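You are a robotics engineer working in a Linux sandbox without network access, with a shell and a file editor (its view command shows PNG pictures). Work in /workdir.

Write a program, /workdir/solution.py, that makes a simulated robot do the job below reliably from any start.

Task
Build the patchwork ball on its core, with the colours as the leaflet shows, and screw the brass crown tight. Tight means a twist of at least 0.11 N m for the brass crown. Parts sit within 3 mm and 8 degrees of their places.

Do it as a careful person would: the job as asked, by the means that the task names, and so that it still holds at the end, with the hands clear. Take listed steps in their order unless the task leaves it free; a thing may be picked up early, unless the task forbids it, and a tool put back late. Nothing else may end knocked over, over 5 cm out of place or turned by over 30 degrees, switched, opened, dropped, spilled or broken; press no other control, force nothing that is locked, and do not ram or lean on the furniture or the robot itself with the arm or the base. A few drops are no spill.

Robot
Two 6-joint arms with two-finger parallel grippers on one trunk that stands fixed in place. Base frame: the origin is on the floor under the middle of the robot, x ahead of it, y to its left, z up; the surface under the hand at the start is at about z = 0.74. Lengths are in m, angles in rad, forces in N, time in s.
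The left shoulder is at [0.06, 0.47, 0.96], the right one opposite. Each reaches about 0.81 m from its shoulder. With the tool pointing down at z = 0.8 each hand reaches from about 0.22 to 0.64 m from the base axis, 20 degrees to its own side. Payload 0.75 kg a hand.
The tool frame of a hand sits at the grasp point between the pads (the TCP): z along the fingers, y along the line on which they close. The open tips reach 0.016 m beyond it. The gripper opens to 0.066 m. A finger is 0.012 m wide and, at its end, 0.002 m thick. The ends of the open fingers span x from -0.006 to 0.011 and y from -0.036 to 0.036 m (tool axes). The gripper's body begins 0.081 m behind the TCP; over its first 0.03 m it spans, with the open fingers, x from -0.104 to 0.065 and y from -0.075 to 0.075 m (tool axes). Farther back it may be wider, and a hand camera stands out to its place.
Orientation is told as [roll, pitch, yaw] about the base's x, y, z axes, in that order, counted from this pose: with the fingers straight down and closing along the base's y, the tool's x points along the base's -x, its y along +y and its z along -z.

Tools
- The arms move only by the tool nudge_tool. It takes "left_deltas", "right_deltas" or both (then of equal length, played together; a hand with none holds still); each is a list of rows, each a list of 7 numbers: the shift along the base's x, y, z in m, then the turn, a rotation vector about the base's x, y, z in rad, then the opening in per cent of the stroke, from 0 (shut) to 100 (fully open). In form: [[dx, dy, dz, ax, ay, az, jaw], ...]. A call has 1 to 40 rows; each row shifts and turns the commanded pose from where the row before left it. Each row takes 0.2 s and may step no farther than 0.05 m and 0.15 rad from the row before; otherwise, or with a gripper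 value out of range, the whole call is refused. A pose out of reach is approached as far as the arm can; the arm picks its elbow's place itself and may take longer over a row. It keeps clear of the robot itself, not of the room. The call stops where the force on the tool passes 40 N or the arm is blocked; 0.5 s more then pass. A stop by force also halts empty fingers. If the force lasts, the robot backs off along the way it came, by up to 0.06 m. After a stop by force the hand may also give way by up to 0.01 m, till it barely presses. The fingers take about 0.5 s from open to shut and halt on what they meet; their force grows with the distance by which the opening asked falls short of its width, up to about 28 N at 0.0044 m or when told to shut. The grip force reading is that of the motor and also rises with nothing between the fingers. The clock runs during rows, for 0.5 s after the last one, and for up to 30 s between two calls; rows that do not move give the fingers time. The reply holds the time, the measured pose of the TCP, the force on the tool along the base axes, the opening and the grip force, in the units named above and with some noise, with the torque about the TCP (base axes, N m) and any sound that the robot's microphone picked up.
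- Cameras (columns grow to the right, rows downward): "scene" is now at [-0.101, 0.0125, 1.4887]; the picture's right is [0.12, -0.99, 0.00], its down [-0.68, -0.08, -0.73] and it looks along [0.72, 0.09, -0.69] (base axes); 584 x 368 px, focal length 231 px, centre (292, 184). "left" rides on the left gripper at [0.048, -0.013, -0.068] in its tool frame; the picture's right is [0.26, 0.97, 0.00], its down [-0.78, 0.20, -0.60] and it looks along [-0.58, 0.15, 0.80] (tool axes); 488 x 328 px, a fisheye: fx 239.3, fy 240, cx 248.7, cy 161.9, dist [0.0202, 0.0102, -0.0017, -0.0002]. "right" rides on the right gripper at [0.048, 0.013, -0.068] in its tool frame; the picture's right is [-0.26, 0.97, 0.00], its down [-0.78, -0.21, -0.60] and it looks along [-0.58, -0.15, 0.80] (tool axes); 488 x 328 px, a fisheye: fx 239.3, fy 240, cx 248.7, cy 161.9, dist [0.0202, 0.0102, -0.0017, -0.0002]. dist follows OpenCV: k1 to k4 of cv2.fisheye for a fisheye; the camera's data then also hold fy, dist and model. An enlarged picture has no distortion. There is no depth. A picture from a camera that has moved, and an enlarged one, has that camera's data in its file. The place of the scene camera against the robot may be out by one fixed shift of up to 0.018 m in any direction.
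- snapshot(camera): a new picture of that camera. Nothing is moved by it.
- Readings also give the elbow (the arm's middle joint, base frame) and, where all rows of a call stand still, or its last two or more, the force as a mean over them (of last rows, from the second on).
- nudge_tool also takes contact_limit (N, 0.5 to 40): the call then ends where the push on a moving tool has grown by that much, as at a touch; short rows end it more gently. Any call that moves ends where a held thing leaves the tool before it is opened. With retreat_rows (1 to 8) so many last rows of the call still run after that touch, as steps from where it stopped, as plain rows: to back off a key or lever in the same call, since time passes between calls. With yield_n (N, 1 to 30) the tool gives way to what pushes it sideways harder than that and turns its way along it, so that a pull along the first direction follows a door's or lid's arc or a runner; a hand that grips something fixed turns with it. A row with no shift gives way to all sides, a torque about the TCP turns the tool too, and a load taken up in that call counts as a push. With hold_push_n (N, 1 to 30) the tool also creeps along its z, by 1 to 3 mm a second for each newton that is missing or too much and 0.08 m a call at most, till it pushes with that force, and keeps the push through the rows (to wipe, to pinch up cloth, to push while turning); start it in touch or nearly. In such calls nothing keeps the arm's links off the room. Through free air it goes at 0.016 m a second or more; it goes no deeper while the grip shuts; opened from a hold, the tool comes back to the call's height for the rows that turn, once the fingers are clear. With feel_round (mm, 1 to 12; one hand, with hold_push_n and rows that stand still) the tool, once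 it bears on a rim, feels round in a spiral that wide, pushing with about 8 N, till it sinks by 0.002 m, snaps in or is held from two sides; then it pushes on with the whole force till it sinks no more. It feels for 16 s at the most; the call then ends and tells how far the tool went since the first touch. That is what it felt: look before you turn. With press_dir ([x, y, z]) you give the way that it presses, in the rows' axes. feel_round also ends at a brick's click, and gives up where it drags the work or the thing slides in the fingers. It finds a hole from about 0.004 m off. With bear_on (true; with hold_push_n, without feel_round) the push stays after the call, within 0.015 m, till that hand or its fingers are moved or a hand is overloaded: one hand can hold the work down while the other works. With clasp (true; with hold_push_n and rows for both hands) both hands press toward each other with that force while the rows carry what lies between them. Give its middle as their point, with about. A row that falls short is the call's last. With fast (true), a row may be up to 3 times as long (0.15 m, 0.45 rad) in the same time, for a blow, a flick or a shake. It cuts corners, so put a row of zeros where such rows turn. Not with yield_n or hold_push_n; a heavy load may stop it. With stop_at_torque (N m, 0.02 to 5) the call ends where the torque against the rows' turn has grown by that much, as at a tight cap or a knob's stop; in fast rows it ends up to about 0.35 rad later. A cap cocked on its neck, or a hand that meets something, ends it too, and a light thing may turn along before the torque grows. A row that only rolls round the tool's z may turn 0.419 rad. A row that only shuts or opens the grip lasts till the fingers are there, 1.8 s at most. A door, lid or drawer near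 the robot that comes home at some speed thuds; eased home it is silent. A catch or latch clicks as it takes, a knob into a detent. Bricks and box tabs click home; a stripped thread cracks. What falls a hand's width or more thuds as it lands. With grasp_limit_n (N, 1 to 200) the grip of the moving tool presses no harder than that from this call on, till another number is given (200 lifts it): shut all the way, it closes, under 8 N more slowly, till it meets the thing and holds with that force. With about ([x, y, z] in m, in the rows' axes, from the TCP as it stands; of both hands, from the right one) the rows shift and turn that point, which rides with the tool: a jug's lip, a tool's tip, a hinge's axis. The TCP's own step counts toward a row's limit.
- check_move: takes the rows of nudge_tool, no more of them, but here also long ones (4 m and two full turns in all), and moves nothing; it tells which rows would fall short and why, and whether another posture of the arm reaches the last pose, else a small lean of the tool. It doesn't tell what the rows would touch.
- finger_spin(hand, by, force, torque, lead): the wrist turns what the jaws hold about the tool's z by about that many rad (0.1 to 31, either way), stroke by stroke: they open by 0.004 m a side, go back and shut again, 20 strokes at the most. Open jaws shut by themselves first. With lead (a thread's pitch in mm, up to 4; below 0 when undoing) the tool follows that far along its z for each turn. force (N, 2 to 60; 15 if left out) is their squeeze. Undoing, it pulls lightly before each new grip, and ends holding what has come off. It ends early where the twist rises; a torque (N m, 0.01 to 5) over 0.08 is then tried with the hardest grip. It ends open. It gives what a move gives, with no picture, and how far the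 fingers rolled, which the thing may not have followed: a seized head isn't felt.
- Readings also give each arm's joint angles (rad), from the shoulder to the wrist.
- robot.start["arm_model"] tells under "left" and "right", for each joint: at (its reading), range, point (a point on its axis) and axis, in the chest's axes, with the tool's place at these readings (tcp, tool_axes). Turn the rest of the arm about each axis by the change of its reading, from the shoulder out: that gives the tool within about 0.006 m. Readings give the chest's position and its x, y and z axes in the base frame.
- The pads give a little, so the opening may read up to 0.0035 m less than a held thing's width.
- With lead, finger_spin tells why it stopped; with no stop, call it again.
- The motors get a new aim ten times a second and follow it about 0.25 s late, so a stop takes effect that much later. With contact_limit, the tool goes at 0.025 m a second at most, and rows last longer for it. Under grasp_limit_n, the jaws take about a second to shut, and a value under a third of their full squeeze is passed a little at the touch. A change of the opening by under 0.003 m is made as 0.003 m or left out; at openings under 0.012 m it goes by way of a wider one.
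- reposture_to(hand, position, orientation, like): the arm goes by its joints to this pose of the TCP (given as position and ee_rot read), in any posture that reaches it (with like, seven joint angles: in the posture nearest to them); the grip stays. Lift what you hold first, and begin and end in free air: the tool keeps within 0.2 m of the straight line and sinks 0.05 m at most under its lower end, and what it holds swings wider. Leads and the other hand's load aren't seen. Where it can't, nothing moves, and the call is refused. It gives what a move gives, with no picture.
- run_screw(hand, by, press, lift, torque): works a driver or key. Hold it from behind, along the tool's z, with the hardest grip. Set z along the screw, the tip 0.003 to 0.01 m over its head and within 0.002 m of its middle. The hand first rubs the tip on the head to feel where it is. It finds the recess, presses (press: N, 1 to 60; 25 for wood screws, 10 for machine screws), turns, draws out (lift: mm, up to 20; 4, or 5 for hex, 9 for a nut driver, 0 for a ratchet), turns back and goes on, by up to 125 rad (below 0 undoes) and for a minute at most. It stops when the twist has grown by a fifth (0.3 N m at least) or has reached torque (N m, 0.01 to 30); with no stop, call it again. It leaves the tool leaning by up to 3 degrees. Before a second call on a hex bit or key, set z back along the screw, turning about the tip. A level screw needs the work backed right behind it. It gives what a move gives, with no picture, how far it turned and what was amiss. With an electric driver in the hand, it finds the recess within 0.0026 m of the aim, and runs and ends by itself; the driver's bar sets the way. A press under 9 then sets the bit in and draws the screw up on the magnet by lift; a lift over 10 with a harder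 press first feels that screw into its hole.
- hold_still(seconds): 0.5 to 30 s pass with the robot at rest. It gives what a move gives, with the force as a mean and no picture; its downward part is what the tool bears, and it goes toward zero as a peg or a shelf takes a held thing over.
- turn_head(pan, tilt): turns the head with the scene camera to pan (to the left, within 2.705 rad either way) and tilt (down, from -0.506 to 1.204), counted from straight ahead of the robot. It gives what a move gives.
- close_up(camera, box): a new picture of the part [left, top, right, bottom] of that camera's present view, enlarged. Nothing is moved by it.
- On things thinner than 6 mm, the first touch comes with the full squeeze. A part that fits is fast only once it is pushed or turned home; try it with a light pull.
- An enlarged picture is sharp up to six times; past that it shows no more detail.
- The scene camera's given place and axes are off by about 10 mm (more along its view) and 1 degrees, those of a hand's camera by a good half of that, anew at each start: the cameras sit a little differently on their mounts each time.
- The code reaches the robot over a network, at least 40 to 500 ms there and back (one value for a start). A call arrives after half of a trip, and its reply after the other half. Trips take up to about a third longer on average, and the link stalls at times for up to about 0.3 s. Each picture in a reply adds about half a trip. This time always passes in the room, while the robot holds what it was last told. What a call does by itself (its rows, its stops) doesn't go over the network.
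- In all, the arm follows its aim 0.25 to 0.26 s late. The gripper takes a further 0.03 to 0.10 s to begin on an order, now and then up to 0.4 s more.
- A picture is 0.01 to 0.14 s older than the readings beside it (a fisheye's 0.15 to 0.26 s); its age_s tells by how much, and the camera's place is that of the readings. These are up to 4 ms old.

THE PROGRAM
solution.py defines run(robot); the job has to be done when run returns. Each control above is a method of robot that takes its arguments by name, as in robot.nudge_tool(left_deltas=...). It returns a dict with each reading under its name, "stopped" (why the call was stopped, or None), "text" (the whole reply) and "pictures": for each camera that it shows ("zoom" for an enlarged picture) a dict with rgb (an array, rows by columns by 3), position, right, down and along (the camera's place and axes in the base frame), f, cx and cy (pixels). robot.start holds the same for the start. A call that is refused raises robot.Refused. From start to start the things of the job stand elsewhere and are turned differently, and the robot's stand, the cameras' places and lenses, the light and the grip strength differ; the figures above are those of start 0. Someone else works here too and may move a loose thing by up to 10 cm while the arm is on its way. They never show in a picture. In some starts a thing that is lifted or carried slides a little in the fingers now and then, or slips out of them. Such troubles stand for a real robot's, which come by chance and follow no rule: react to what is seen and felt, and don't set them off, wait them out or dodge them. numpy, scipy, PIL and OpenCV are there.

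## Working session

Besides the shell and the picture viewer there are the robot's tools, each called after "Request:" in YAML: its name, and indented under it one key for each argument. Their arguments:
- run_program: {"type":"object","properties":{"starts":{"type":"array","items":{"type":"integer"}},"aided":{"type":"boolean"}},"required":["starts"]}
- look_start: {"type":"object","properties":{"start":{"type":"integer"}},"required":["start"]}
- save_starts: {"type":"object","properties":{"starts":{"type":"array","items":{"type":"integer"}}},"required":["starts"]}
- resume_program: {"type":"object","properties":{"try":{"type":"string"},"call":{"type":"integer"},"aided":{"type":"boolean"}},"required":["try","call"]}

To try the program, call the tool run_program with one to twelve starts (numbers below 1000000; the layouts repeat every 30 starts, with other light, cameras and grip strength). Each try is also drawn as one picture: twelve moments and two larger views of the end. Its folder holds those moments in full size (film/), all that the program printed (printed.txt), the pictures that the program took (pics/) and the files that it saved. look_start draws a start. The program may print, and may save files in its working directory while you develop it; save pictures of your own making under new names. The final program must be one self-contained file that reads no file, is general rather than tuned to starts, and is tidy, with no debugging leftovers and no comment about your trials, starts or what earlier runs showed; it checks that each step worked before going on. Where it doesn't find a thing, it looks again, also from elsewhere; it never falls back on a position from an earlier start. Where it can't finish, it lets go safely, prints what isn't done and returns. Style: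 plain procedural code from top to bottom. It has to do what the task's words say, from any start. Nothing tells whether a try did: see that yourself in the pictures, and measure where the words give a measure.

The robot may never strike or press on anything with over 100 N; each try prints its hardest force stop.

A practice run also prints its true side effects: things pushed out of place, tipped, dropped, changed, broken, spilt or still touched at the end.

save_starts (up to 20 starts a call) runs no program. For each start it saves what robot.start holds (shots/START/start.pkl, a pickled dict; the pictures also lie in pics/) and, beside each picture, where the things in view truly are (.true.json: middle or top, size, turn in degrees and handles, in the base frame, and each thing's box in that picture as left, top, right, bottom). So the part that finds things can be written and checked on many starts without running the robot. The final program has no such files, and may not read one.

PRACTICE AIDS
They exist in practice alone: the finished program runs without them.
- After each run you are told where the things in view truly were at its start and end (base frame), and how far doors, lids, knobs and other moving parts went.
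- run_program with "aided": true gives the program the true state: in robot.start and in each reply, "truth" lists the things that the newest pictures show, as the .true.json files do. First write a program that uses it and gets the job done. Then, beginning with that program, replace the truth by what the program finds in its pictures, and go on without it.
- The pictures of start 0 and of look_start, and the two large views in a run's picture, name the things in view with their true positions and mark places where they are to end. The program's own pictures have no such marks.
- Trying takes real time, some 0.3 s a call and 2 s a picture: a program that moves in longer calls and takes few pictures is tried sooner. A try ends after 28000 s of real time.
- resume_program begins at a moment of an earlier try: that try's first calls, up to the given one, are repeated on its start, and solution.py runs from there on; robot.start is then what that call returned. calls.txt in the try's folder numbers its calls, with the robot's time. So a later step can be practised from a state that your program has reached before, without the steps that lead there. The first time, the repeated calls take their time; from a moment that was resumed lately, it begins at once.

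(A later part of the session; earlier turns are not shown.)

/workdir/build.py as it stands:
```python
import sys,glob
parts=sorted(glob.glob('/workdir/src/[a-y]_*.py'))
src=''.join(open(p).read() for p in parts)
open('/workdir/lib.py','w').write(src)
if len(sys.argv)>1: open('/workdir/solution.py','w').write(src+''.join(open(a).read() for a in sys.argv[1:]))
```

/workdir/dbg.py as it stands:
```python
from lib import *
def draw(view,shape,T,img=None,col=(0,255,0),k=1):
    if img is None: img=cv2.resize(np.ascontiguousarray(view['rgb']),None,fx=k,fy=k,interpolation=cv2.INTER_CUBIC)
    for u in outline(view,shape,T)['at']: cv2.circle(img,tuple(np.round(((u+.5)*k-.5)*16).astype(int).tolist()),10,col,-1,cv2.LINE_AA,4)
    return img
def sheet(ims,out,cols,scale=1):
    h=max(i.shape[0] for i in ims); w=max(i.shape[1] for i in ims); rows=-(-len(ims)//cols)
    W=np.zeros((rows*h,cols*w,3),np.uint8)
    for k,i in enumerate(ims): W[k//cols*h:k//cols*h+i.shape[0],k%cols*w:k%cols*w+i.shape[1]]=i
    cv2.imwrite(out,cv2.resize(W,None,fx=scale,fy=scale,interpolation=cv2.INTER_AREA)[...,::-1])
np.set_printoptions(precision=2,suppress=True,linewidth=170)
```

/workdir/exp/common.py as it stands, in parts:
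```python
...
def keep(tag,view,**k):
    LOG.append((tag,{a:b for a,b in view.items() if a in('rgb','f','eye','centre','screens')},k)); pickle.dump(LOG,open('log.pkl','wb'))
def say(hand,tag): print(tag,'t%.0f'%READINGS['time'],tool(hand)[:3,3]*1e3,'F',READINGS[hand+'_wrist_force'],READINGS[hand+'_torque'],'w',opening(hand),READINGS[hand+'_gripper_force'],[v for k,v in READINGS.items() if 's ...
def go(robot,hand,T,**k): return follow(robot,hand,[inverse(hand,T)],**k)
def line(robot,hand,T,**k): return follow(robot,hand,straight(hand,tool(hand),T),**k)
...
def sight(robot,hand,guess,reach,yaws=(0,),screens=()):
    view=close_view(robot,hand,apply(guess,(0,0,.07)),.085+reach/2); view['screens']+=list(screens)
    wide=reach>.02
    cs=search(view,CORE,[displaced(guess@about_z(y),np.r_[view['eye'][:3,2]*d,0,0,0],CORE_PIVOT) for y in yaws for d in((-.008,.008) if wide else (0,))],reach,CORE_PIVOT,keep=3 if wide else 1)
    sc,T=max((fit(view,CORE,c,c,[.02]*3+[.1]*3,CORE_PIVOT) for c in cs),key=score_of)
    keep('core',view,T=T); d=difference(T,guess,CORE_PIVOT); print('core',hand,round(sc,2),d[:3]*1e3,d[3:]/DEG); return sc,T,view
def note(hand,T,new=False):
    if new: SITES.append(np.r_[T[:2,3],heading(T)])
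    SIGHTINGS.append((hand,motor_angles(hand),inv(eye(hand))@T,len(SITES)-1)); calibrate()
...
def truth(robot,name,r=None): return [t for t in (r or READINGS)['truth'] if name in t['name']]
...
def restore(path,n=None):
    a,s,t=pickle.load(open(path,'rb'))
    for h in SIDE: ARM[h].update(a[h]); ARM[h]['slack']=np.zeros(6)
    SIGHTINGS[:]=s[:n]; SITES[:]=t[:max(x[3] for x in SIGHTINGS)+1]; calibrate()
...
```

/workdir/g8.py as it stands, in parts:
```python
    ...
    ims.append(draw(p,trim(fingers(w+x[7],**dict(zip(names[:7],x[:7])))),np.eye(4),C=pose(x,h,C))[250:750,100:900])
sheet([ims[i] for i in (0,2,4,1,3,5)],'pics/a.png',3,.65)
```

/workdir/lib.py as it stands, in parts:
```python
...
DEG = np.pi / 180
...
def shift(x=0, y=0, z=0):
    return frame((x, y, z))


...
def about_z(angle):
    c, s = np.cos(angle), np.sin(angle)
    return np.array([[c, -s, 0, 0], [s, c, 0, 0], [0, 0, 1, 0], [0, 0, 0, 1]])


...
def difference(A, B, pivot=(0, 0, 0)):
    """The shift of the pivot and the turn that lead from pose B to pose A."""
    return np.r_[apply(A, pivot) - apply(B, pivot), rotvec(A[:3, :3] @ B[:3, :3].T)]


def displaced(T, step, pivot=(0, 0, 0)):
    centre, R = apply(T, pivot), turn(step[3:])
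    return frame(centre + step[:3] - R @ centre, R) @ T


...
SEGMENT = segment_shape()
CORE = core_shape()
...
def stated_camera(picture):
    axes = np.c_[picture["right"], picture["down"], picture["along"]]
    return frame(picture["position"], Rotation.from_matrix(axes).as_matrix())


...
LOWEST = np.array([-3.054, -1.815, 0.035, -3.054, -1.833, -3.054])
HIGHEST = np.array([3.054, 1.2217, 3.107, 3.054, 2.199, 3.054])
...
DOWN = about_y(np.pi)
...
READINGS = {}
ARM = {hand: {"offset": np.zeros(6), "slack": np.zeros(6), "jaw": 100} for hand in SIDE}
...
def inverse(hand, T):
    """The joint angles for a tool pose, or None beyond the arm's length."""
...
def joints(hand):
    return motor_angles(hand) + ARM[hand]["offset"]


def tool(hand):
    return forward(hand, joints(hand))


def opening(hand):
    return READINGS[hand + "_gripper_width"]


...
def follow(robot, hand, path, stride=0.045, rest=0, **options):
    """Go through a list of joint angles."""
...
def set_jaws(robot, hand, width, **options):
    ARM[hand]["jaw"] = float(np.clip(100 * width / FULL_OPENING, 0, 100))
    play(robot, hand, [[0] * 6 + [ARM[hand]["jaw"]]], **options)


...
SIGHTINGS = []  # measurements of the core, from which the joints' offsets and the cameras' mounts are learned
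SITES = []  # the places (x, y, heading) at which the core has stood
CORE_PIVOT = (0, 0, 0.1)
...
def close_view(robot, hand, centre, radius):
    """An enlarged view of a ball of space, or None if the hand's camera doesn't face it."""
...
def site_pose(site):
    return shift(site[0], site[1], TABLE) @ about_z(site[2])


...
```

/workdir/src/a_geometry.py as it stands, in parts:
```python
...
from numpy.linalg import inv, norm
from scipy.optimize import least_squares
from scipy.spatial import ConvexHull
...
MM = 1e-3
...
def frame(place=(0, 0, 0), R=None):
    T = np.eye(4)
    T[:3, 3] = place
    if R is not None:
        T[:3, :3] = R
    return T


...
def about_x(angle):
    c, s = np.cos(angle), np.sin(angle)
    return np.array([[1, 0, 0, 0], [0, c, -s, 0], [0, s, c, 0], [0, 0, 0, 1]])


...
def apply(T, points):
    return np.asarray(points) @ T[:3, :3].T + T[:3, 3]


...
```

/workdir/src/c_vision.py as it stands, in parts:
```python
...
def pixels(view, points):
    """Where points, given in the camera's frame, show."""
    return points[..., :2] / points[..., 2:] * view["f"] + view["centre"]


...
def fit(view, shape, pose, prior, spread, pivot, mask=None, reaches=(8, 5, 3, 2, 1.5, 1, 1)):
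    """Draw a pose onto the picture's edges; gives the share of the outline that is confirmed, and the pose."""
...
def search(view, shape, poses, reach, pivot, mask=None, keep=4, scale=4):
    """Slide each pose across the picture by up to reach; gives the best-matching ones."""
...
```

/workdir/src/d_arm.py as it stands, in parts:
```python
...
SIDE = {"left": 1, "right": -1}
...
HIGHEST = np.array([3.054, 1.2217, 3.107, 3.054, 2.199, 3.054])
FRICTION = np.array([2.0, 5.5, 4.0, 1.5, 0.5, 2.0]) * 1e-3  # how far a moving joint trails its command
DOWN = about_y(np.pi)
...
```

```bash
cd /workdir; cat > exp/e3.py <<'E'
def run(robot):
    READINGS.update(robot.start); h='left'; restore('/workdir/st10.pkl',5)
    K=site_pose(SITES[-1])
    G=K@about_z(30*DEG)@shift(0,0,.072)@DOWN@shift(-.0025)
    line(robot,h,G,stride=.02); say(h,'at')
    set_jaws(robot,h,0,grasp_limit_n=200); say(h,'grip')
    G2=shift(.275-K[0,3],.06-K[1,3])@G
    for t in (.33,.67,1):
        line(robot,h,displaced(G,difference(G2,G)*t),stride=.012); say(h,'drag'); print(truth(robot,'core'))
    set_jaws(robot,h,.066); say(h,'open')
    line(robot,h,shift(z=.13)@G2,rest=1)
    sc,T,_=sight(robot,h,G2@inv(G)@K,.025); note(h,T,True); print(SITES[-1]*[1e3,1e3,1/DEG])
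    pickle.dump((ARM,SIGHTINGS,SITES),open('state.pkl','wb'))
E
python3 build.py exp/common.py exp/e3.py
```

```text
(no output)
```

Request:
resume_program:
  try: "012_start10"
  call: 29
  aided: true

```text
start 10: the program ran to its end; ended at 66 s after 8 calls; force stops 0; side effects: none; picture: runs/015_start10/film.png
truly, at the start (base frame, m): ball core stand middle [0.408, 0.047, 0.81], turned 4.0 degrees; red ball segment middle [0.457, 0.287, 0.773], turned -179.0 degrees; blue ball segment middle [0.549, 0.209, 0.773], turned -179.0 degrees; cream ball segment middle [0.456, 0.367, 0.773], turned -179.0 degrees; red ball segment middle [0.546, 0.369, 0.773], turned -179.0 degrees; blue ball segment middle [0.547, 0.289, 0.773], turned -179.0 degrees; cream ball segment middle [0.459, 0.207, 0.773], turned -179.0 degrees; blue ball segment middle [0.708, -0.146, 0.761], turned 18.0 degrees; cream ball segment middle [0.524, -0.361, 0.761], turned -33.0 degrees; red ball segment middle [0.341, -0.255, 0.761], turned 86.0 degrees; blue ball segment middle [0.286, -0.073, 0.761], turned 93.0 degrees; cream ball segment middle [0.664, -0.263, 0.761], turned -174.0 degrees; red ball segment middle [0.352, -0.147, 0.761], turned -71.0 degrees; gold braid ring middle [0.595, -0.151, 0.768], turned -95.0 degrees; brass crown middle [0.599, -0.004, 0.756], turned 56.0 degrees; ring rest middle [0.595, -0.151, 0.752], turned -95.0 degrees
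truly, at the end (base frame, m): ball core stand middle [0.301, 0.074, 0.81], turned -13.0 degrees; red ball segment middle [0.457, 0.287, 0.773], turned -179.0 degrees; blue ball segment middle [0.549, 0.209, 0.773], turned -179.0 degrees; cream ball segment middle [0.456, 0.367, 0.773], turned -179.0 degrees; red ball segment middle [0.546, 0.369, 0.773], turned -179.0 degrees; blue ball segment middle [0.547, 0.289, 0.773], turned -179.0 degrees; cream ball segment middle [0.459, 0.207, 0.773], turned -179.0 degrees; blue ball segment middle [0.708, -0.146, 0.761], turned 18.0 degrees; cream ball segment middle [0.524, -0.361, 0.761], turned -33.0 degrees; red ball segment middle [0.341, -0.255, 0.761], turned 86.0 degrees; blue ball segment middle [0.286, -0.073, 0.761], turned 93.0 degrees; cream ball segment middle [0.664, -0.263, 0.761], turned -174.0 degrees; red ball segment middle [0.352, -0.147, 0.761], turned -71.0 degrees; gold braid ring middle [0.595, -0.151, 0.768], turned -95.0 degrees; brass crown middle [0.599, -0.004, 0.756], turned 56.0 degrees; segment peg board middle [0.516, 0.288, 0.757], turned -89.0 degrees
at t53 [402.9   39.2  822.02] F [2.2, -0.9, 3.4] [0.1, -0.01, -0.11] w 0.066 0.1 []
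grip t55 [401.91  40.38 820.75] F [7.2, -7.2, 7.2] [0.44, 0.38, -0.08] w 0.0447 25.8 []
drag t57 [382.74  50.44 822.56] F [14.4, -9.6, 4.3] [-0.14, 0.03, -0.02] w 0.0447 25.5 []
[{'name': 'ball core stand', 'centre': [0.391, 0.055, 0.812], 'size': [0.12, 0.12, 0.14], 'yaw': 5.0, 'tilt': 2, 'foot_top_z': [0.739, 0.886]}]
drag t60 [317.64  48.82 814.12] F [14.2, -12.9, 5.6] [0.14, 0.24, 0.08] w 0.0378 26.5 []
[{'name': 'ball core stand', 'centre': [0.334, 0.061, 0.81], 'size': [0.12, 0.12, 0.14], 'yaw': -13.0, 'tilt': 0, 'foot_top_z': [0.74, 0.88]}]
drag t62 [284.03  61.18 813.52] F [16.6, -11.4, 8.4] [0.32, 0.21, -0.22] w 0.0378 25.6 []
[{'name': 'ball core stand', 'centre': [0.301, 0.074, 0.81], 'size': [0.12, 0.12, 0.14], 'yaw': -13.0, 'tilt': 0, 'foot_top_z': [0.74, 0.88]}]
open t63 [252.21  59.49 803.8 ] F [-0.2, -1.2, 2.9] [-0.05, -0.09, -0.12] w 0.0657 0.0 []
core left 0.71 [17.87  8.95 -0.94] [  0.4   -0.26 -17.68]
[292.77  68.36 -12.74]
```

```bash
cd /workdir; cat >> src/c_vision.py <<'E'


def silhouette(view, shape, pose):
    filled = np.zeros(view["rgb"].shape[:2], np.uint8)
    for part in shape:
        if part["planes"] is not None:
            corners = apply(inv(view["eye"]) @ pose, part["corners"])
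            corners[:, 2] = np.maximum(corners[:, 2], 0.005)
            cv2.fillConvexPoly(filled, cv2.convexHull(pixels(view, corners).round().astype(np.int32)), 1)
    return filled


def colour_mask(view, shape, pose, pivot, doubt):
    """How likely each pixel is to belong to a thing, learned from the colours in and around its expected place."""
    free = np.ones(view["rgb"].shape[:2], bool)
    for screen, place in view["screens"]:
        free &= silhouette(view, screen, place) == 0
    filled = silhouette(view, shape, pose)
    scale = view["f"] / apply(inv(view["eye"]) @ pose, pivot)[2]
    depth, distance = (cv2.distanceTransform(image, cv2.DIST_L2, 3) / scale for image in (filled, 1 - filled))
    bins = np.clip((cv2.GaussianBlur(view["tones"], (0, 0), 1) - [2, -3, -2.5]) / [0.2, 0.14, 0.1], 0, [19, 47, 39])
    bins = tuple(bins.astype(int).transpose(2, 0, 1))
    densities = []
    for sample in (free & (depth > min(doubt, 0.5 * depth.max())), (distance > doubt) & (distance < doubt + 0.025)):
        counts = np.zeros((20, 48, 40))
        np.add.at(counts, tuple(index[sample] for index in bins), 1 / (sample.sum() + 1))
        densities.append(gaussian_filter(counts, 0.7))
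    inside, outside = densities
    return ((inside + 1e-6) / (inside + outside + 2e-6)).astype(np.float32)[bins]
E
sed -i 's/^from scipy.optimize import least_squares/from scipy.ndimage import gaussian_filter\nfrom scipy.optimize import least_squares/' src/a_geometry.py
cat >> exp/common.py <<'E'
SP=(0.03,0,0.018)
def seg_truth(t):
    T=frame(t['centre'])@about_z(t['yaw']*DEG)
    return (T@about_x(np.pi) if t['tilt']>90 else T)@shift(-.0333,0,-.021)
def seg_look(robot,h,guess,reach,yaws=(0,),spread=[.02,.02,.003,.04,.04,.3],screens=(),view=None,tag='seg'):
    view=view or close_view(robot,h,apply(guess,SP),.045+reach); view['screens']+=list(screens)
    m=colour_mask(view,SEGMENT,guess,SP,reach*.7)
    cs=search(view,SEGMENT,[displaced(guess,[0,0,0,0,0,y],SP) for y in yaws],reach,SP,m,keep=3)
    sc,T=max((fit(view,SEGMENT,c,guess,spread,SP,m) for c in cs),key=score_of)
    keep(tag,view,T=T,guess=guess); d=difference(T,guess,SP); print(tag,h,round(sc,2),d[:3]*1e3,d[3:]/DEG); return sc,T
def reachable(h,T,m=.06):
    q=inverse(h,T); return q is not None and (q>LOWEST+m).all() and (q<HIGHEST-m).all() and q[2]>.3
E
cat > exp/e4.py <<'E'
def settle(robot, hand, goal, tolerance=0.8 * MM, tries=4):
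    for i in range(tries+1):
        miss = difference(goal, tool(hand)); print('    miss',miss[:3]*1e3,miss[3:]/DEG)
        if i==tries or norm(miss[:2]) < tolerance and abs(miss[2]) < 2.5 * tolerance and norm(miss[3:]) < 20 * tolerance: return
        q = joints(hand)
        follow(robot, hand, [q + 0.8 * (inverse(hand, goal) - q)], stride=0.003, rest=1)
def lower(robot,h,c,slot,force):
    K=site_pose(SITES[-1])
    S=seg_truth(dict(centre=np.array(c)-[.008,.006,0],yaw=180,tilt=180))
    goal=K@about_z(slot*60*DEG)@shift(z=.0775)@about_x(np.pi)
    for flip in (0,np.pi):
        g=shift(.0333,0,.012-.016)@about_z(np.pi/2+flip)@shift(-.0025)
        if reachable(h,S@g) and reachable(h,shift(z=.1)@goal@g): break
    go(robot,h,shift(z=.06)@S@g,rest=1)
    sc,S=seg_look(robot,h,S,.015,np.array([-10,0,10])*DEG)
    line(robot,h,shift(z=.02)@S@g); settle(robot,h,shift(z=.02)@S@g,1.2*MM)
    line(robot,h,S@g,stride=.01); settle(robot,h,S@g,1.5*MM); say(h,'at')
    set_jaws(robot,h,0,grasp_limit_n=force); say(h,'grip'); held=inv(tool(h))@S
    line(robot,h,shift(z=.04)@tool(h),stride=.01,rest=1); say(h,'up')
    sc,S=seg_look(robot,h,tool(h)@held,.004,spread=[.005]*3+[.1]*3,tag='held'); held=inv(tool(h))@S
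    line(robot,h,shift(z=.12)@tool(h))
    over=shift(z=.127+.042-.0775+.006)@goal
    go(robot,h,shift(z=.03)@over@inv(held)); line(robot,h,over@inv(held),stride=.015,rest=1); say(h,'over')
    view=close_view(robot,h,apply(tool(h),(0,0,.035)),.085)
    sc,S=seg_look(robot,h,tool(h)@held,.003,spread=[.005]*3+[.1]*3,tag='held',view=view); held=inv(tool(h))@S
    view['screens'].append((SEGMENT,S)); sc,T=fit(view,CORE,K,K,[.005]*3+[.03]*3,CORE_PIVOT); d=difference(T,K,CORE_PIVOT); print('core',sc,d[:3]*1e3,d[3:]/DEG); keep('core',view,T=T)
    over=frame(d[:3])@over
    settle(robot,h,shift(z=-.003)@over@inv(held))
    for dz in (.012,.033):
        line(robot,h,shift(z=-dz)@over@inv(held),stride=.005,rest=1); say(h,'in'); print('    miss',difference(shift(z=-dz)@over@inv(held),tool(h))*1e3)
    seg_look(robot,h,tool(h)@held,.003,spread=[.005]*3+[.1]*3,tag='held')
    set_jaws(robot,h,opening(h)+.006); say(h,'open'); print([k for k in READINGS if k not in robot.start])
    line(robot,h,shift(z=.07)@tool(h),rest=1); set_jaws(robot,h,.066); print([t for t in truth(robot,'segment') if norm(np.array(t['centre'][:2])-K[:2,3])<.1])
    v=close_view(robot,h,apply(K,(0,0,.07)),.085); keep('after',v,T=goal)
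def run(robot):
    READINGS.update(robot.start); h='left'; restore('/workdir/runs/015_start10/state.pkl')
    line(robot,h,shift(z=.03)@tool(h))
    lower(robot,h,[0.457, 0.287, 0.773],0,10)
    lower(robot,h,[0.549, 0.209, 0.773],1,200)
    lower(robot,h,[0.459, 0.207, 0.773],2,10)
    pickle.dump((ARM,SIGHTINGS,SITES),open('state.pkl','wb'))
E
python3 build.py exp/common.py exp/e4.py; cat runs/015_start10/calls.txt | tail -3
```

```text
35 62.9 s nudge_tool
36 65.5 s nudge_tool
37 65.8 s close_up
```

Request:
resume_program:
  try: "015_start10"
  call: 36
  aided: true

```text
start 10: the program ran to its end; ended at 171 s after 64 calls; force stops 0; side effects: none; picture: runs/016_start10/film.png
truly, at the start (base frame, m): ball core stand middle [0.408, 0.047, 0.81], turned 4.0 degrees; red ball segment middle [0.457, 0.287, 0.773], turned -179.0 degrees; blue ball segment middle [0.549, 0.209, 0.773], turned -179.0 degrees; cream ball segment middle [0.456, 0.367, 0.773], turned -179.0 degrees; red ball segment middle [0.546, 0.369, 0.773], turned -179.0 degrees; blue ball segment middle [0.547, 0.289, 0.773], turned -179.0 degrees; cream ball segment middle [0.459, 0.207, 0.773], turned -179.0 degrees; blue ball segment middle [0.708, -0.146, 0.761], turned 18.0 degrees; cream ball segment middle [0.524, -0.361, 0.761], turned -33.0 degrees; red ball segment middle [0.341, -0.255, 0.761], turned 86.0 degrees; blue ball segment middle [0.286, -0.073, 0.761], turned 93.0 degrees; cream ball segment middle [0.664, -0.263, 0.761], turned -174.0 degrees; red ball segment middle [0.352, -0.147, 0.761], turned -71.0 degrees; gold braid ring middle [0.595, -0.151, 0.768], turned -95.0 degrees; brass crown middle [0.599, -0.004, 0.756], turned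 56.0 degrees; ring rest middle [0.595, -0.151, 0.752], turned -95.0 degrees
truly, at the end (base frame, m): ball core stand middle [0.301, 0.074, 0.81], turned -13.0 degrees; red ball segment middle [0.334, 0.067, 0.797], turned -9.0 degrees; blue ball segment middle [0.322, 0.1, 0.797], turned 62.0 degrees; cream ball segment middle [0.448, 0.373, 0.773], turned 178.0 degrees; red ball segment middle [0.538, 0.371, 0.773], turned 178.0 degrees; blue ball segment middle [0.535, 0.291, 0.773], turned 179.0 degrees; cream ball segment middle [0.291, 0.105, 0.839], turned 109.0 degrees; blue ball segment middle [0.708, -0.146, 0.761], turned 18.0 degrees; cream ball segment middle [0.524, -0.361, 0.761], turned -33.0 degrees; red ball segment middle [0.341, -0.255, 0.761], turned 86.0 degrees; blue ball segment middle [0.286, -0.073, 0.761], turned 93.0 degrees; cream ball segment middle [0.664, -0.263, 0.761], turned -174.0 degrees; red ball segment middle [0.352, -0.147, 0.761], turned -71.0 degrees; gold braid ring middle [0.595, -0.151, 0.768], turned -95.0 degrees; brass crown middle [0.599, -0.004, 0.756], turned 56.0 degrees; segment peg board middle [0.504, 0.292, 0.757], turned -92.0 degrees
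.06, 0.14, -0.09] w 0.0423 25.5 []
    miss [ 0.38  0.08 -0.16 -0.62  4.64  1.12]
in t130 [311.99  93.29 886.18] F [0.4, -1.5, 3.5] [0.11, 0.04, 0.01] w 0.0423 25.8 []
    miss [ 0.62  0.28 -0.42 -0.86 -0.27  0.55]
held left 0.68 [ 0.12 -0.03 -0.14] [-0.23 -0.26 -0.16]
open t132 [314.8   95.15 885.76] F [0.7, 0.2, 3.1] [0.15, -0.02, -0.03] w 0.0483 0.1 []
['left_mean force', 'right_mean force']
[{'name': 'red ball segment', 'centre': [0.334, 0.067, 0.797], 'size': [0.044, 0.054, 0.042], 'yaw': -8.0, 'tilt': 179, 'foot_top_z': [0.776, 0.819]}, {'name': 'blue ball segment', 'centre': [0.322, 0.1, 0.797], 'size': [0.044, 0.054, 0.042], 'yaw': 62.0, 'tilt': 180, 'foot_top_z': [0.776, 0.819]}]
seg left 0.54 [-10.95   3.47   2.49] [-1.79 -0.81  0.22]
    miss [ 0.19  0.01 -0.74] [-0.3   0.04  0.05]
    miss [0.36 0.32 0.57] [ 0.41 -0.05 -0.05]
at t144 [439.38 202.33 799.94] F [1.4, -1.4, 3.1] [0.1, 0.05, 0.04] w 0.066 0.0 []
grip t146 [439.28 203.49 797.78] F [-1.6, 0.1, 2.6] [-0.03, -0.12, 0.02] w 0.0429 8.9 []
up t148 [436.29 204.32 831.88] F [-0.6, -1.1, -6.3] [-0.03, -0.08, -0.06] w 0.0429 9.8 []
held left 0.66 [-0.89  1.57  0.36] [ 1.65 -3.21  0.12]
over t156 [281.99  99.4  922.1 ] F [0.7, -0.3, 3.5] [0.05, 0.11, 0.11] w 0.0429 8.5 []
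held left 0.7 [0.27 0.18 0.36] [ 0.59 -0.63 -0.11]
core 0.6250696481909352 [ 0.23 -0.02  0.26] [ 0.32 -0.38  0.25]
    miss [-0.98 -1.41 -9.04] [0.09 1.02 0.06]
    miss [ 1.57 -1.08  0.79] [-0.59 -0.21  0.29]
    miss [0.96 0.21 0.93] [-0.22 -0.04  0.39]
    miss [0.97 0.42 0.81] [-0.19 -0.15  0.28]
    miss [-0.65  0.43  0.75] [ 0.02  0.11 -0.13]
in t163 [282.43  97.7  907.55] F [0.4, -2.2, 2.9] [0.18, 0.0, 0.05] w 0.0426 8.4 []
    miss [-1.43  0.29 -3.48 11.18  4.32 -3.27]
in t165 [281.91  97.86 883.25] F [0.9, -1.2, 4.4] [0.06, 0.13, 0.1] w 0.0423 10.1 []
    miss [-0.91  0.13 -0.19  5.14  2.41 -5.31]
held left 0.69 [-0.1   0.27  0.34] [1.14 0.53 0.01]
open t167 [280.98 100.74 882.73] F [-4.7, 8.8, 3.8] [-0.16, -0.09, 0.1] w 0.048 0.0 []
['left_mean force', 'right_mean force']
[{'name': 'red ball segment', 'centre': [0.334, 0.067, 0.797], 'size': [0.044, 0.054, 0.042], 'yaw': -9.0, 'tilt': 179, 'foot_top_z': [0.776, 0.819]}, {'name': 'blue ball segment', 'centre': [0.322, 0.1, 0.797], 'size': [0.044, 0.054, 0.042], 'yaw': 62.0, 'tilt': 180, 'foot_top_z': [0.776, 0.819]}, {'name': 'cream ball segment', 'centre': [0.291, 0.105, 0.839], 'size': [0.044, 0.054, 0.042], 'yaw': 109.0, 'tilt': 178, 'foot_top_z': [0.817, 0.862]}]
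```

```bash
cd /workdir; head -52 runs/016_start10/printed.txt | cut -c1-150; cat > show.py <<'E'
from dbg import *; import pickle,sys
L=pickle.load(open(f'runs/{sys.argv[1]}/log.pkl','rb')); idx=eval(sys.argv[2]); ims=[]
for i in idx:
    t,v,k=L[i]; sh=k.get('shape') or {'core':CORE,'ring':globals().get('RING'),'crown':globals().get('CROWN')}.get(t,SEGMENT)
    im=draw(v,sh,k['T']) if 'T' in k else v['rgb'].copy(); cv2.putText(im,f'{i} {t}',(4,20),0,.7,(255,255,0),2); ims.append(im)
print(len(L),[t for t,_,_ in L] if len(L)<60 else ''); sheet(ims,'pics/a.png',int(sys.argv[3]),float(sys.argv[4]))
E
python3 show.py 016_start10 "[0,1,2,3,4,5,9,17]" 4 .8
```

```text
seg left 0.65 [ 2.17 -0.19  2.87] [ 0.54 -1.51  1.85]
    miss [-0.86 -1.87  0.14] [ 0.31 -0.35  0.11]
    miss [ 0.57 -0.61  1.  ] [-0.26 -0.13 -0.02]
    miss [-0.99  1.81 -1.24] [0.19 0.37 0.13]
    miss [1.01 0.55 0.61] [-0.08 -0.21  0.07]
at t77 [449.68 277.44 800.15] F [-1.2, -0.5, 3.1] [0.0, 0.0, 0.11] w 0.0657 0.2 []
grip t79 [450.41 277.82 799.54] F [1.9, -1.0, 1.9] [-0.09, 0.0, -0.01] w 0.0426 8.3 []
up t82 [447.41 279.9  834.03] F [-1.1, 0.1, -5.8] [-0.03, -0.09, 0.02] w 0.0426 8.7 []
held left 0.66 [-0.92  0.11  0.43] [-0.84 -1.04  0.29]
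over t91 [327.96  63.35 920.29] F [2.8, -0.3, 2.9] [0.09, 0.03, -0.11] w 0.0426 8.0 []
held left 0.65 [ 0.05 -0.1   0.24] [-0.09 -0.15 -0.4 ]
core 0.7139625945288296 [-0.59 -0.62 -0.4 ] [ 0.13 -0.23  0.24]
    miss [-3.55  0.39 -6.58] [0.35 0.18 0.15]
    miss [-0.55  0.1   0.35] [0.33 0.19 0.1 ]
in t95 [323.84  63.16 905.43] F [1.5, -0.3, 3.2] [0.09, 0.15, -0.08] w 0.0426 8.5 []
    miss [ 0.57  0.58 -0.73 -3.18  4.54 -7.72]
in t97 [324.37  62.73 884.41] F [1.0, -1.4, 3.5] [0.13, 0.03, 0.09] w 0.0426 8.5 []
    miss [ 0.04  1.01 -0.7  -4.49 -0.8  -2.36]
held left 0.67 [-0.   -0.21  0.08] [-0.08 -0.27  0.15]
open t99 [326.29  64.04 883.62] F [2.2, -1.6, 2.4] [-0.14, 0.03, 0.02] w 0.0486 0.0 []
['left_mean force', 'right_mean force']
[{'name': 'red ball segment', 'centre': [0.334, 0.067, 0.797], 'size': [0.044, 0.054, 0.042], 'yaw': -9.0, 'tilt': 179, 'foot_top_z': [0.776, 0.819]}]
seg left 0.67 [-5.27  0.02  3.39] [ 0.17 -1.43  1.29]
    miss [-2.34 -0.58 -2.5 ] [0.2  0.33 0.15]
    miss [-0.59 -0.47  1.47] [0.19 0.05 0.13]
    miss [-0.33  0.3  -1.11] [-0.   -0.23  0.13]
at t112 [535.57 200.07 802.41] F [-0.3, 1.3, 2.7] [-0.04, 0.11, -0.06] w 0.0654 0.1 []
grip t113 [535.99 200.18 801.38] F [9.0, -4.9, 4.6] [0.19, 0.24, -0.08] w 0.0426 26.1 []
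up t116 [530.61 200.8  831.13] F [0.6, 0.3, -4.9] [-0.12, -0.06, -0.07] w 0.0426 25.3 []
held left 0.68 [ 0.48  0.1  -0.26] [-0.38 -1.51 -0.14]
over t124 [313.06  93.75 924.77] F [0.8, -0.7, 2.8] [0.03, 0.12, -0.08] w 0.0423 26.1 []
held left 0.69 [-0.13 -0.15  0.34] [-0.23  0.65  0.1 ]
core 0.6431447638278452 [ 0.12 -0.68 -0.29] [ 0.33 -0.34  0.46]
    miss [-0.45 -0.18 -9.02] [ 0.32 -0.38  0.15]
    miss [-0.64  0.05 -1.99] [ 0.31 -0.37  0.11]
in t128 [312.23  93.49 906.92] F [1.3, -0.2, 4.2] [0.06, 0.14, -0.09] w 0.0423 25.5 []
    miss [ 0.38  0.08 -0.16 -0.62  4.64  1.12]
in t130 [311.99  93.29 886.18] F [0.4, -1.5, 3.5] [0.11, 0.04, 0.01] w 0.0423 25.8 []
    miss [ 0.62  0.28 -0.42 -0.86 -0.27  0.55]
held left 0.68 [ 0.12 -0.03 -0.14] [-0.23 -0.26 -0.16]
open t132 [314.8   95.15 885.76] F [0.7, 0.2, 3.1] [0.15, -0.02, -0.03] w 0.0483 0.1 []
['left_mean force', 'right_mean force']
[{'name': 'red ball segment', 'centre': [0.334, 0.067, 0.797], 'size': [0.044, 0.054, 0.042], 'yaw': -8.0, 'tilt': 179, 'foot_top_z': [0.776, 0.819]},
seg left 0.54 [-10.95   3.47   2.49] [-1.79 -0.81  0.22]
    miss [ 0.19  0.01 -0.74] [-0.3   0.04  0.05]
    miss [0.36 0.32 0.57] [ 0.41 -0.05 -0.05]
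at t144 [439.38 202.33 799.94] F [1.4, -1.4, 3.1] [0.1, 0.05, 0.04] w 0.066 0.0 []
grip t146 [439.28 203.49 797.78] F [-1.6, 0.1, 2.6] [-0.03, -0.12, 0.02] w 0.0429 8.9 []
up t148 [436.29 204.32 831.88] F [-0.6, -1.1, -6.3] [-0.03, -0.08, -0.06] w 0.0429 9.8 []
held left 0.66 [-0.89  1.57  0.36] [ 1.65 -3.21  0.12]
over t156 [281.99  99.4  922.1 ] F [0.7, -0.3, 3.5] [0.05, 0.11, 0.11] w 0.0429 8.5 []
held left 0.7 [0.27 0.18 0.36] [ 0.59 -0.63 -0.11]
18 ['seg', 'held', 'held', 'core', 'held', 'after', 'seg', 'held', 'held', 'core', 'held', 'after', 'seg', 'held', 'held', 'core', 'held', 'after']
```

View /workdir/pics/a.png

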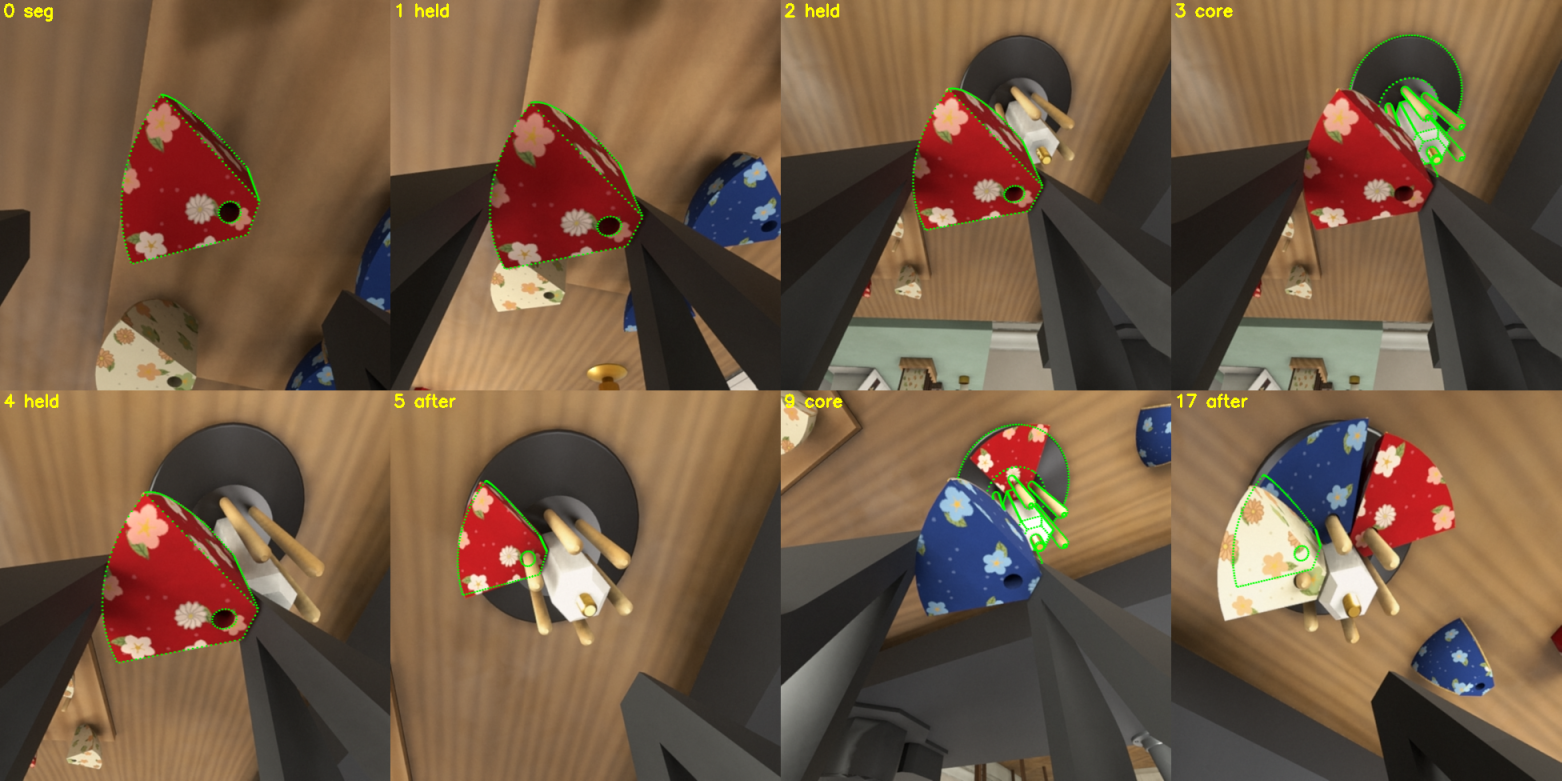

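```bash
cd /workdir; sed -i 's/^FRICTION = np.array(\[2.0, 5.5, 4.0, 1.5, 0.5, 2.0\])/FRICTION = np.array([3.5, 9.5, 7.0, 3.0, 1.5, 4.0])/' src/d_arm.py; cat > exp/e5.py <<'E'
def run(robot):
    READINGS.update(robot.start)
    for h in SIDE: go(robot,h,shift(.3,.55*SIDE[h],1.08)@DOWN)
    READINGS.update(robot.turn_head(pan=0,tilt=0.95))
    tiles=[[robot.close_up(camera='scene',box=[73+146*i,92+92*j,219+146*i,184+92*j])['pictures']['zoom'] for i in range(3)] for j in range(2)]
    p=tiles[0][0]; C=stated_camera(p); x,y,z=apply(inv(C),(.85,0,.84)); f=p['f']/4; u,v=292+f*x/z,184+f*y/z
    leaf=robot.close_up(camera='scene',box=[int(u-110),int(v-50),int(u+110),int(v+50)])['pictures']['zoom']
    pickle.dump((tiles,leaf,READINGS['truth']),open('survey.pkl','wb'))
E
python3 build.py exp/common.py exp/e5.py
```

```text
(no output)
```

Request:
run_program:
  starts: [9,15,25,29,7,19]
  aided: true

```text
start 9: the program ran to its end; ended at 9 s after 10 calls; force stops 0; side effects: none; picture: runs/017_start9/film.png
truly, at the start (base frame, m): ball core stand middle [0.631, 0.086, 0.81], turned 57.0 degrees; red ball segment middle [0.485, 0.307, 0.773], turned 179.0 degrees; blue ball segment middle [0.573, 0.225, 0.773], turned 179.0 degrees; cream ball segment middle [0.487, 0.387, 0.773], turned 179.0 degrees; red ball segment middle [0.577, 0.385, 0.773], turned 179.0 degrees; blue ball segment middle [0.575, 0.305, 0.773], turned 179.0 degrees; cream ball segment middle [0.483, 0.227, 0.773], turned 179.0 degrees; blue ball segment middle [0.349, -0.151, 0.761], turned -25.0 degrees; cream ball segment middle [0.687, -0.238, 0.761], turned -1.0 degrees; red ball segment middle [0.53, -0.152, 0.761], turned -74.0 degrees; blue ball segment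 middle [0.396, -0.006, 0.761], turned -27.0 degrees; cream ball segment middle [0.493, -0.052, 0.761], turned 126.0 degrees; red ball segment middle [0.379, -0.295, 0.761], turned -170.0 degrees; gold braid ring middle [0.665, -0.1, 0.768], turned -90.0 degrees; brass crown middle [0.461, 0.106, 0.756], turned 88.0 degrees; segment peg board middle [0.544, 0.305, 0.757], turned -91.0 degrees
truly, at the end (base frame, m): ball core stand middle [0.631, 0.086, 0.81], turned 57.0 degrees; red ball segment middle [0.485, 0.307, 0.773], turned 179.0 degrees; blue ball segment middle [0.573, 0.225, 0.773], turned 179.0 degrees; cream ball segment middle [0.487, 0.387, 0.773], turned 179.0 degrees; red ball segment middle [0.577, 0.385, 0.773], turned 179.0 degrees; blue ball segment middle [0.575, 0.305, 0.773], turned 179.0 degrees; cream ball segment middle [0.483, 0.227, 0.773], turned 179.0 degrees; blue ball segment middle [0.349, -0.151, 0.761], turned -25.0 degrees; cream ball segment middle [0.687, -0.238, 0.761], turned -1.0 degrees; red ball segment middle [0.53, -0.152, 0.761], turned -74.0 degrees; blue ball segment middle [0.396, -0.006, 0.761], turned -27.0 degrees; cream ball segment middle [0.493, -0.052, 0.761], turned 126.0 degrees; red ball segment middle [0.379, -0.295, 0.761], turned -170.0 degrees; gold braid ring middle [0.665, -0.1, 0.768], turned -90.0 degrees; brass crown middle [0.461, 0.106, 0.756], turned 88.0 degrees; yellow fabric tile middle [0.42, -0.816, 0.752], turned -3.0 degrees

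start 15: the program ran to its end; ended at 13 s after 10 calls; force stops 0; side effects: none; picture: runs/017_start15/film.png
truly, at the start (base frame, m): ball core stand middle [0.633, 0.142, 0.81], turned 171.0 degrees; red ball segment middle [0.453, 0.366, 0.773], turned 179.0 degrees; blue ball segment middle [0.542, 0.285, 0.773], turned 179.0 degrees; cream ball segment middle [0.454, 0.446, 0.773], turned 179.0 degrees; red ball segment middle [0.544, 0.445, 0.773], turned 179.0 degrees; blue ball segment middle [0.543, 0.365, 0.773], turned 179.0 degrees; cream ball segment middle [0.452, 0.286, 0.773], turned 179.0 degrees; blue ball segment middle [0.346, 0.029, 0.761], turned -119.0 degrees; cream ball segment middle [0.575, -0.273, 0.761], turned -97.0 degrees; red ball segment middle [0.421, 0.112, 0.761], turned 139.0 degrees; blue ball segment middle [0.518, 0.148, 0.761], turned -81.0 degrees; cream ball segment middle [0.47, -0.052, 0.761], turned 0.0 degrees; red ball segment middle [0.302, -0.171, 0.761], turned -123.0 degrees; gold braid ring middle [0.645, -0.128, 0.768], turned -81.0 degrees; brass crown middle [0.622, 0.536, 0.756], turned 180.0 degrees; segment peg board middle [0.512, 0.365, 0.757], turned -91.0 degrees
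truly, at the end (base frame, m): ball core stand middle [0.633, 0.142, 0.81], turned 171.0 degrees; red ball segment middle [0.453, 0.366, 0.773], turned 179.0 degrees; blue ball segment middle [0.542, 0.285, 0.773], turned 179.0 degrees; cream ball segment middle [0.454, 0.446, 0.773], turned 179.0 degrees; red ball segment middle [0.544, 0.445, 0.773], turned 179.0 degrees; blue ball segment middle [0.543, 0.365, 0.773], turned 179.0 degrees; cream ball segment middle [0.452, 0.286, 0.773], turned 179.0 degrees; blue ball segment middle [0.346, 0.029, 0.761], turned -119.0 degrees; cream ball segment middle [0.575, -0.273, 0.761], turned -97.0 degrees; red ball segment middle [0.421, 0.112, 0.761], turned 139.0 degrees; blue ball segment middle [0.518, 0.148, 0.761], turned -81.0 degrees; cream ball segment middle [0.47, -0.052, 0.761], turned 0.0 degrees; red ball segment middle [0.302, -0.171, 0.761], turned -123.0 degrees; gold braid ring middle [0.645, -0.128, 0.768], turned -81.0 degrees; brass crown middle [0.622, 0.536, 0.756], turned 180.0 degrees; segment peg board middle [0.512, 0.365, 0.757], turned -91.0 degrees

start 25: the program ran to its end; ended at 8 s after 10 calls; force stops 0; side effects: none; picture: runs/017_start25/film.png
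truly, at the start (base frame, m): ball core stand middle [0.508, -0.142, 0.81], turned -101.0 degrees; red ball segment middle [0.545, 0.108, 0.773], turned 165.0 degrees; blue ball segment middle [0.611, 0.007, 0.773], turned 165.0 degrees; cream ball segment middle [0.566, 0.185, 0.773], turned 165.0 degrees; red ball segment middle [0.653, 0.162, 0.773], turned 165.0 degrees; blue ball segment middle [0.632, 0.085, 0.773], turned 165.0 degrees; cream ball segment middle [0.524, 0.031, 0.773], turned 165.0 degrees; blue ball segment middle [0.326, -0.562, 0.761], turned -152.0 degrees; cream ball segment middle [0.535, -0.517, 0.761], turned -167.0 degrees; red ball segment middle [0.683, -0.191, 0.761], turned 110.0 degrees; blue ball segment middle [0.47, -0.349, 0.761], turned -67.0 degrees; cream ball segment middle [0.626, -0.516, 0.761], turned 124.0 degrees; red ball segment middle [0.322, -0.371, 0.761], turned 55.0 degrees; gold braid ring middle [0.595, -0.401, 0.768], turned -89.0 degrees; brass crown middle [0.598, -0.282, 0.756], turned -38.0 degrees; cream lantern panel middle [0.53, 0.735, 0.815], turned 0.0 degrees
truly, at the end (base frame, m): ball core stand middle [0.508, -0.142, 0.81], turned -101.0 degrees; red ball segment middle [0.545, 0.108, 0.773], turned 165.0 degrees; blue ball segment middle [0.611, 0.007, 0.773], turned 165.0 degrees; cream ball segment middle [0.566, 0.185, 0.773], turned 165.0 degrees; red ball segment middle [0.653, 0.162, 0.773], turned 165.0 degrees; blue ball segment middle [0.632, 0.085, 0.773], turned 165.0 degrees; cream ball segment middle [0.524, 0.031, 0.773], turned 165.0 degrees; blue ball segment middle [0.326, -0.562, 0.761], turned -152.0 degrees; cream ball segment middle [0.535, -0.517, 0.761], turned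 -167.0 degrees; red ball segment middle [0.683, -0.191, 0.761], turned 110.0 degrees; blue ball segment middle [0.47, -0.349, 0.761], turned -67.0 degrees; cream ball segment middle [0.626, -0.516, 0.761], turned 124.0 degrees; red ball segment middle [0.322, -0.371, 0.761], turned 55.0 degrees; gold braid ring middle [0.595, -0.401, 0.768], turned -89.0 degrees; brass crown middle [0.598, -0.282, 0.756], turned -38.0 degrees; cream lantern panel middle [0.53, 0.735, 0.815], turned 0.0 degrees

start 29: the program ran to its end; ended at 8 s after 10 calls; force stops 0; side effects: none; picture: runs/017_start29/film.png
truly, at the start (base frame, m): ball core stand middle [0.432, 0.063, 0.81], turned -138.0 degrees; red ball segment middle [0.384, 0.304, 0.773], turned -166.0 degrees; blue ball segment middle [0.491, 0.249, 0.773], turned -166.0 degrees; cream ball segment middle [0.364, 0.382, 0.773], turned -166.0 degrees; red ball segment middle [0.451, 0.404, 0.773], turned -166.0 degrees; blue ball segment middle [0.471, 0.327, 0.773], turned -166.0 degrees; cream ball segment middle [0.404, 0.227, 0.773], turned -166.0 degrees; blue ball segment middle [0.64, -0.045, 0.761], turned 1.0 degrees; cream ball segment middle [0.547, -0.137, 0.761], turned -5.0 degrees; red ball segment middle [0.422, -0.069, 0.761], turned 13.0 degrees; blue ball segment middle [0.594, -0.262, 0.761], turned -45.0 degrees; cream ball segment middle [0.534, -0.431, 0.761], turned 104.0 degrees; red ball segment middle [0.47, -0.211, 0.761], turned -95.0 degrees; gold braid ring middle [0.665, -0.15, 0.768], turned -90.0 degrees; brass crown middle [0.594, 0.04, 0.756], turned -95.0 degrees; segment peg board middle [0.441, 0.319, 0.757], turned -76.0 degrees
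truly, at the end (base frame, m): ball core stand middle [0.432, 0.063, 0.81], turned -138.0 degrees; red ball segment middle [0.384, 0.304, 0.773], turned -166.0 degrees; blue ball segment middle [0.491, 0.249, 0.773], turned -166.0 degrees; cream ball segment middle [0.364, 0.382, 0.773], turned -166.0 degrees; red ball segment middle [0.451, 0.404, 0.773], turned -166.0 degrees; blue ball segment middle [0.471, 0.327, 0.773], turned -166.0 degrees; cream ball segment middle [0.404, 0.227, 0.773], turned -166.0 degrees; blue ball segment middle [0.64, -0.045, 0.761], turned 1.0 degrees; cream ball segment middle [0.547, -0.137, 0.761], turned -5.0 degrees; red ball segment middle [0.422, -0.069, 0.761], turned 13.0 degrees; blue ball segment middle [0.594, -0.262, 0.761], turned -45.0 degrees; cream ball segment middle [0.534, -0.431, 0.761], turned 104.0 degrees; red ball segment middle [0.47, -0.211, 0.761], turned -95.0 degrees; gold braid ring middle [0.665, -0.15, 0.768], turned -90.0 degrees; brass crown middle [0.594, 0.04, 0.756], turned -95.0 degrees; segment peg board middle [0.441, 0.319, 0.757], turned -76.0 degrees

start 7: the program ran to its end; ended at 9 s after 10 calls; force stops 0; side effects: none; picture: runs/017_start7/film.png
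truly, at the start (base frame, m): ball core stand middle [0.527, -0.014, 0.81], turned -54.0 degrees; red ball segment middle [0.392, 0.244, 0.773], turned 164.0 degrees; blue ball segment middle [0.456, 0.142, 0.773], turned 164.0 degrees; cream ball segment middle [0.414, 0.321, 0.773], turned 164.0 degrees; red ball segment middle [0.501, 0.296, 0.773], turned 164.0 degrees; blue ball segment middle [0.479, 0.219, 0.773], turned 164.0 degrees; cream ball segment middle [0.37, 0.168, 0.773], turned 164.0 degrees; blue ball segment middle [0.479, -0.291, 0.761], turned -76.0 degrees; cream ball segment middle [0.44, -0.404, 0.761], turned 48.0 degrees; red ball segment middle [0.329, -0.047, 0.761], turned 18.0 degrees; blue ball segment middle [0.571, -0.272, 0.761], turned 77.0 degrees; cream ball segment middle [0.596, -0.157, 0.761], turned 21.0 degrees; red ball segment middle [0.624, -0.426, 0.761], turned 104.0 degrees; gold braid ring middle [0.722, -0.265, 0.768], turned -101.0 degrees; brass crown middle [0.667, 0.221, 0.756], turned 42.0 degrees; segment peg board middle [0.449, 0.228, 0.757], turned -106.0 degrees
truly, at the end (base frame, m): ball core stand middle [0.527, -0.014, 0.81], turned -54.0 degrees; red ball segment middle [0.392, 0.244, 0.773], turned 164.0 degrees; blue ball segment middle [0.456, 0.142, 0.773], turned 164.0 degrees; cream ball segment middle [0.414, 0.321, 0.773], turned 164.0 degrees; red ball segment middle [0.501, 0.296, 0.773], turned 164.0 degrees; blue ball segment middle [0.479, 0.219, 0.773], turned 164.0 degrees; cream ball segment middle [0.37, 0.168, 0.773], turned 164.0 degrees; blue ball segment middle [0.479, -0.291, 0.761], turned -76.0 degrees; cream ball segment middle [0.44, -0.404, 0.761], turned 48.0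 degrees; red ball segment middle [0.329, -0.047, 0.761], turned 18.0 degrees; blue ball segment middle [0.571, -0.272, 0.761], turned 77.0 degrees; cream ball segment middle [0.596, -0.157, 0.761], turned 21.0 degrees; red ball segment middle [0.624, -0.426, 0.761], turned 104.0 degrees; gold braid ring middle [0.722, -0.265, 0.768], turned -101.0 degrees; brass crown middle [0.667, 0.221, 0.756], turned 42.0 degrees

start 19: the program ran to its end; ended at 10 s after 10 calls; force stops 0; side effects: none; picture: runs/017_start19/film.png
truly, at the start (base frame, m): ball core stand middle [0.579, 0.047, 0.81], turned -174.0 degrees; red ball segment middle [0.35, 0.292, 0.773], turned -172.0 degrees; blue ball segment middle [0.45, 0.225, 0.773], turned -172.0 degrees; cream ball segment middle [0.34, 0.371, 0.773], turned -172.0 degrees; red ball segment middle [0.429, 0.383, 0.773], turned -172.0 degrees; blue ball segment middle [0.44, 0.304, 0.773], turned -172.0 degrees; cream ball segment middle [0.361, 0.213, 0.773], turned -172.0 degrees; blue ball segment middle [0.481, -0.115, 0.761], turned -20.0 degrees; cream ball segment middle [0.31, -0.185, 0.761], turned 135.0 degrees; red ball segment middle [0.432, 0.01, 0.761], turned 99.0 degrees; blue ball segment middle [0.691, 0.102, 0.761], turned 163.0 degrees; cream ball segment middle [0.49, -0.197, 0.761], turned 94.0 degrees; red ball segment middle [0.517, -0.316, 0.761], turned -82.0 degrees; gold braid ring middle [0.648, -0.103, 0.768], turned -83.0 degrees; brass crown middle [0.665, 0.468, 0.756], turned 49.0 degrees; segment peg board middle [0.409, 0.3, 0.757], turned -82.0 degrees
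truly, at the end (base frame, m): ball core stand middle [0.579, 0.047, 0.81], turned -174.0 degrees; red ball segment middle [0.35, 0.292, 0.773], turned -172.0 degrees; blue ball segment middle [0.45, 0.225, 0.773], turned -172.0 degrees; cream ball segment middle [0.34, 0.371, 0.773], turned -172.0 degrees; red ball segment middle [0.429, 0.383, 0.773], turned -172.0 degrees; blue ball segment middle [0.44, 0.304, 0.773], turned -172.0 degrees; cream ball segment middle [0.361, 0.213, 0.773], turned -172.0 degrees; blue ball segment middle [0.481, -0.115, 0.761], turned -20.0 degrees; cream ball segment middle [0.31, -0.185, 0.761], turned 135.0 degrees; red ball segment middle [0.432, 0.01, 0.761], turned 99.0 degrees; blue ball segment middle [0.691, 0.102, 0.761], turned 163.0 degrees; cream ball segment middle [0.49, -0.197, 0.761], turned 94.0 degrees; red ball segment middle [0.517, -0.316, 0.761], turned -82.0 degrees; gold braid ring middle [0.648, -0.103, 0.768], turned -83.0 degrees; brass crown middle [0.665, 0.468, 0.756], turned 49.0 degrees; segment peg board middle [0.409, 0.3, 0.757], turned -82.0 degrees
```

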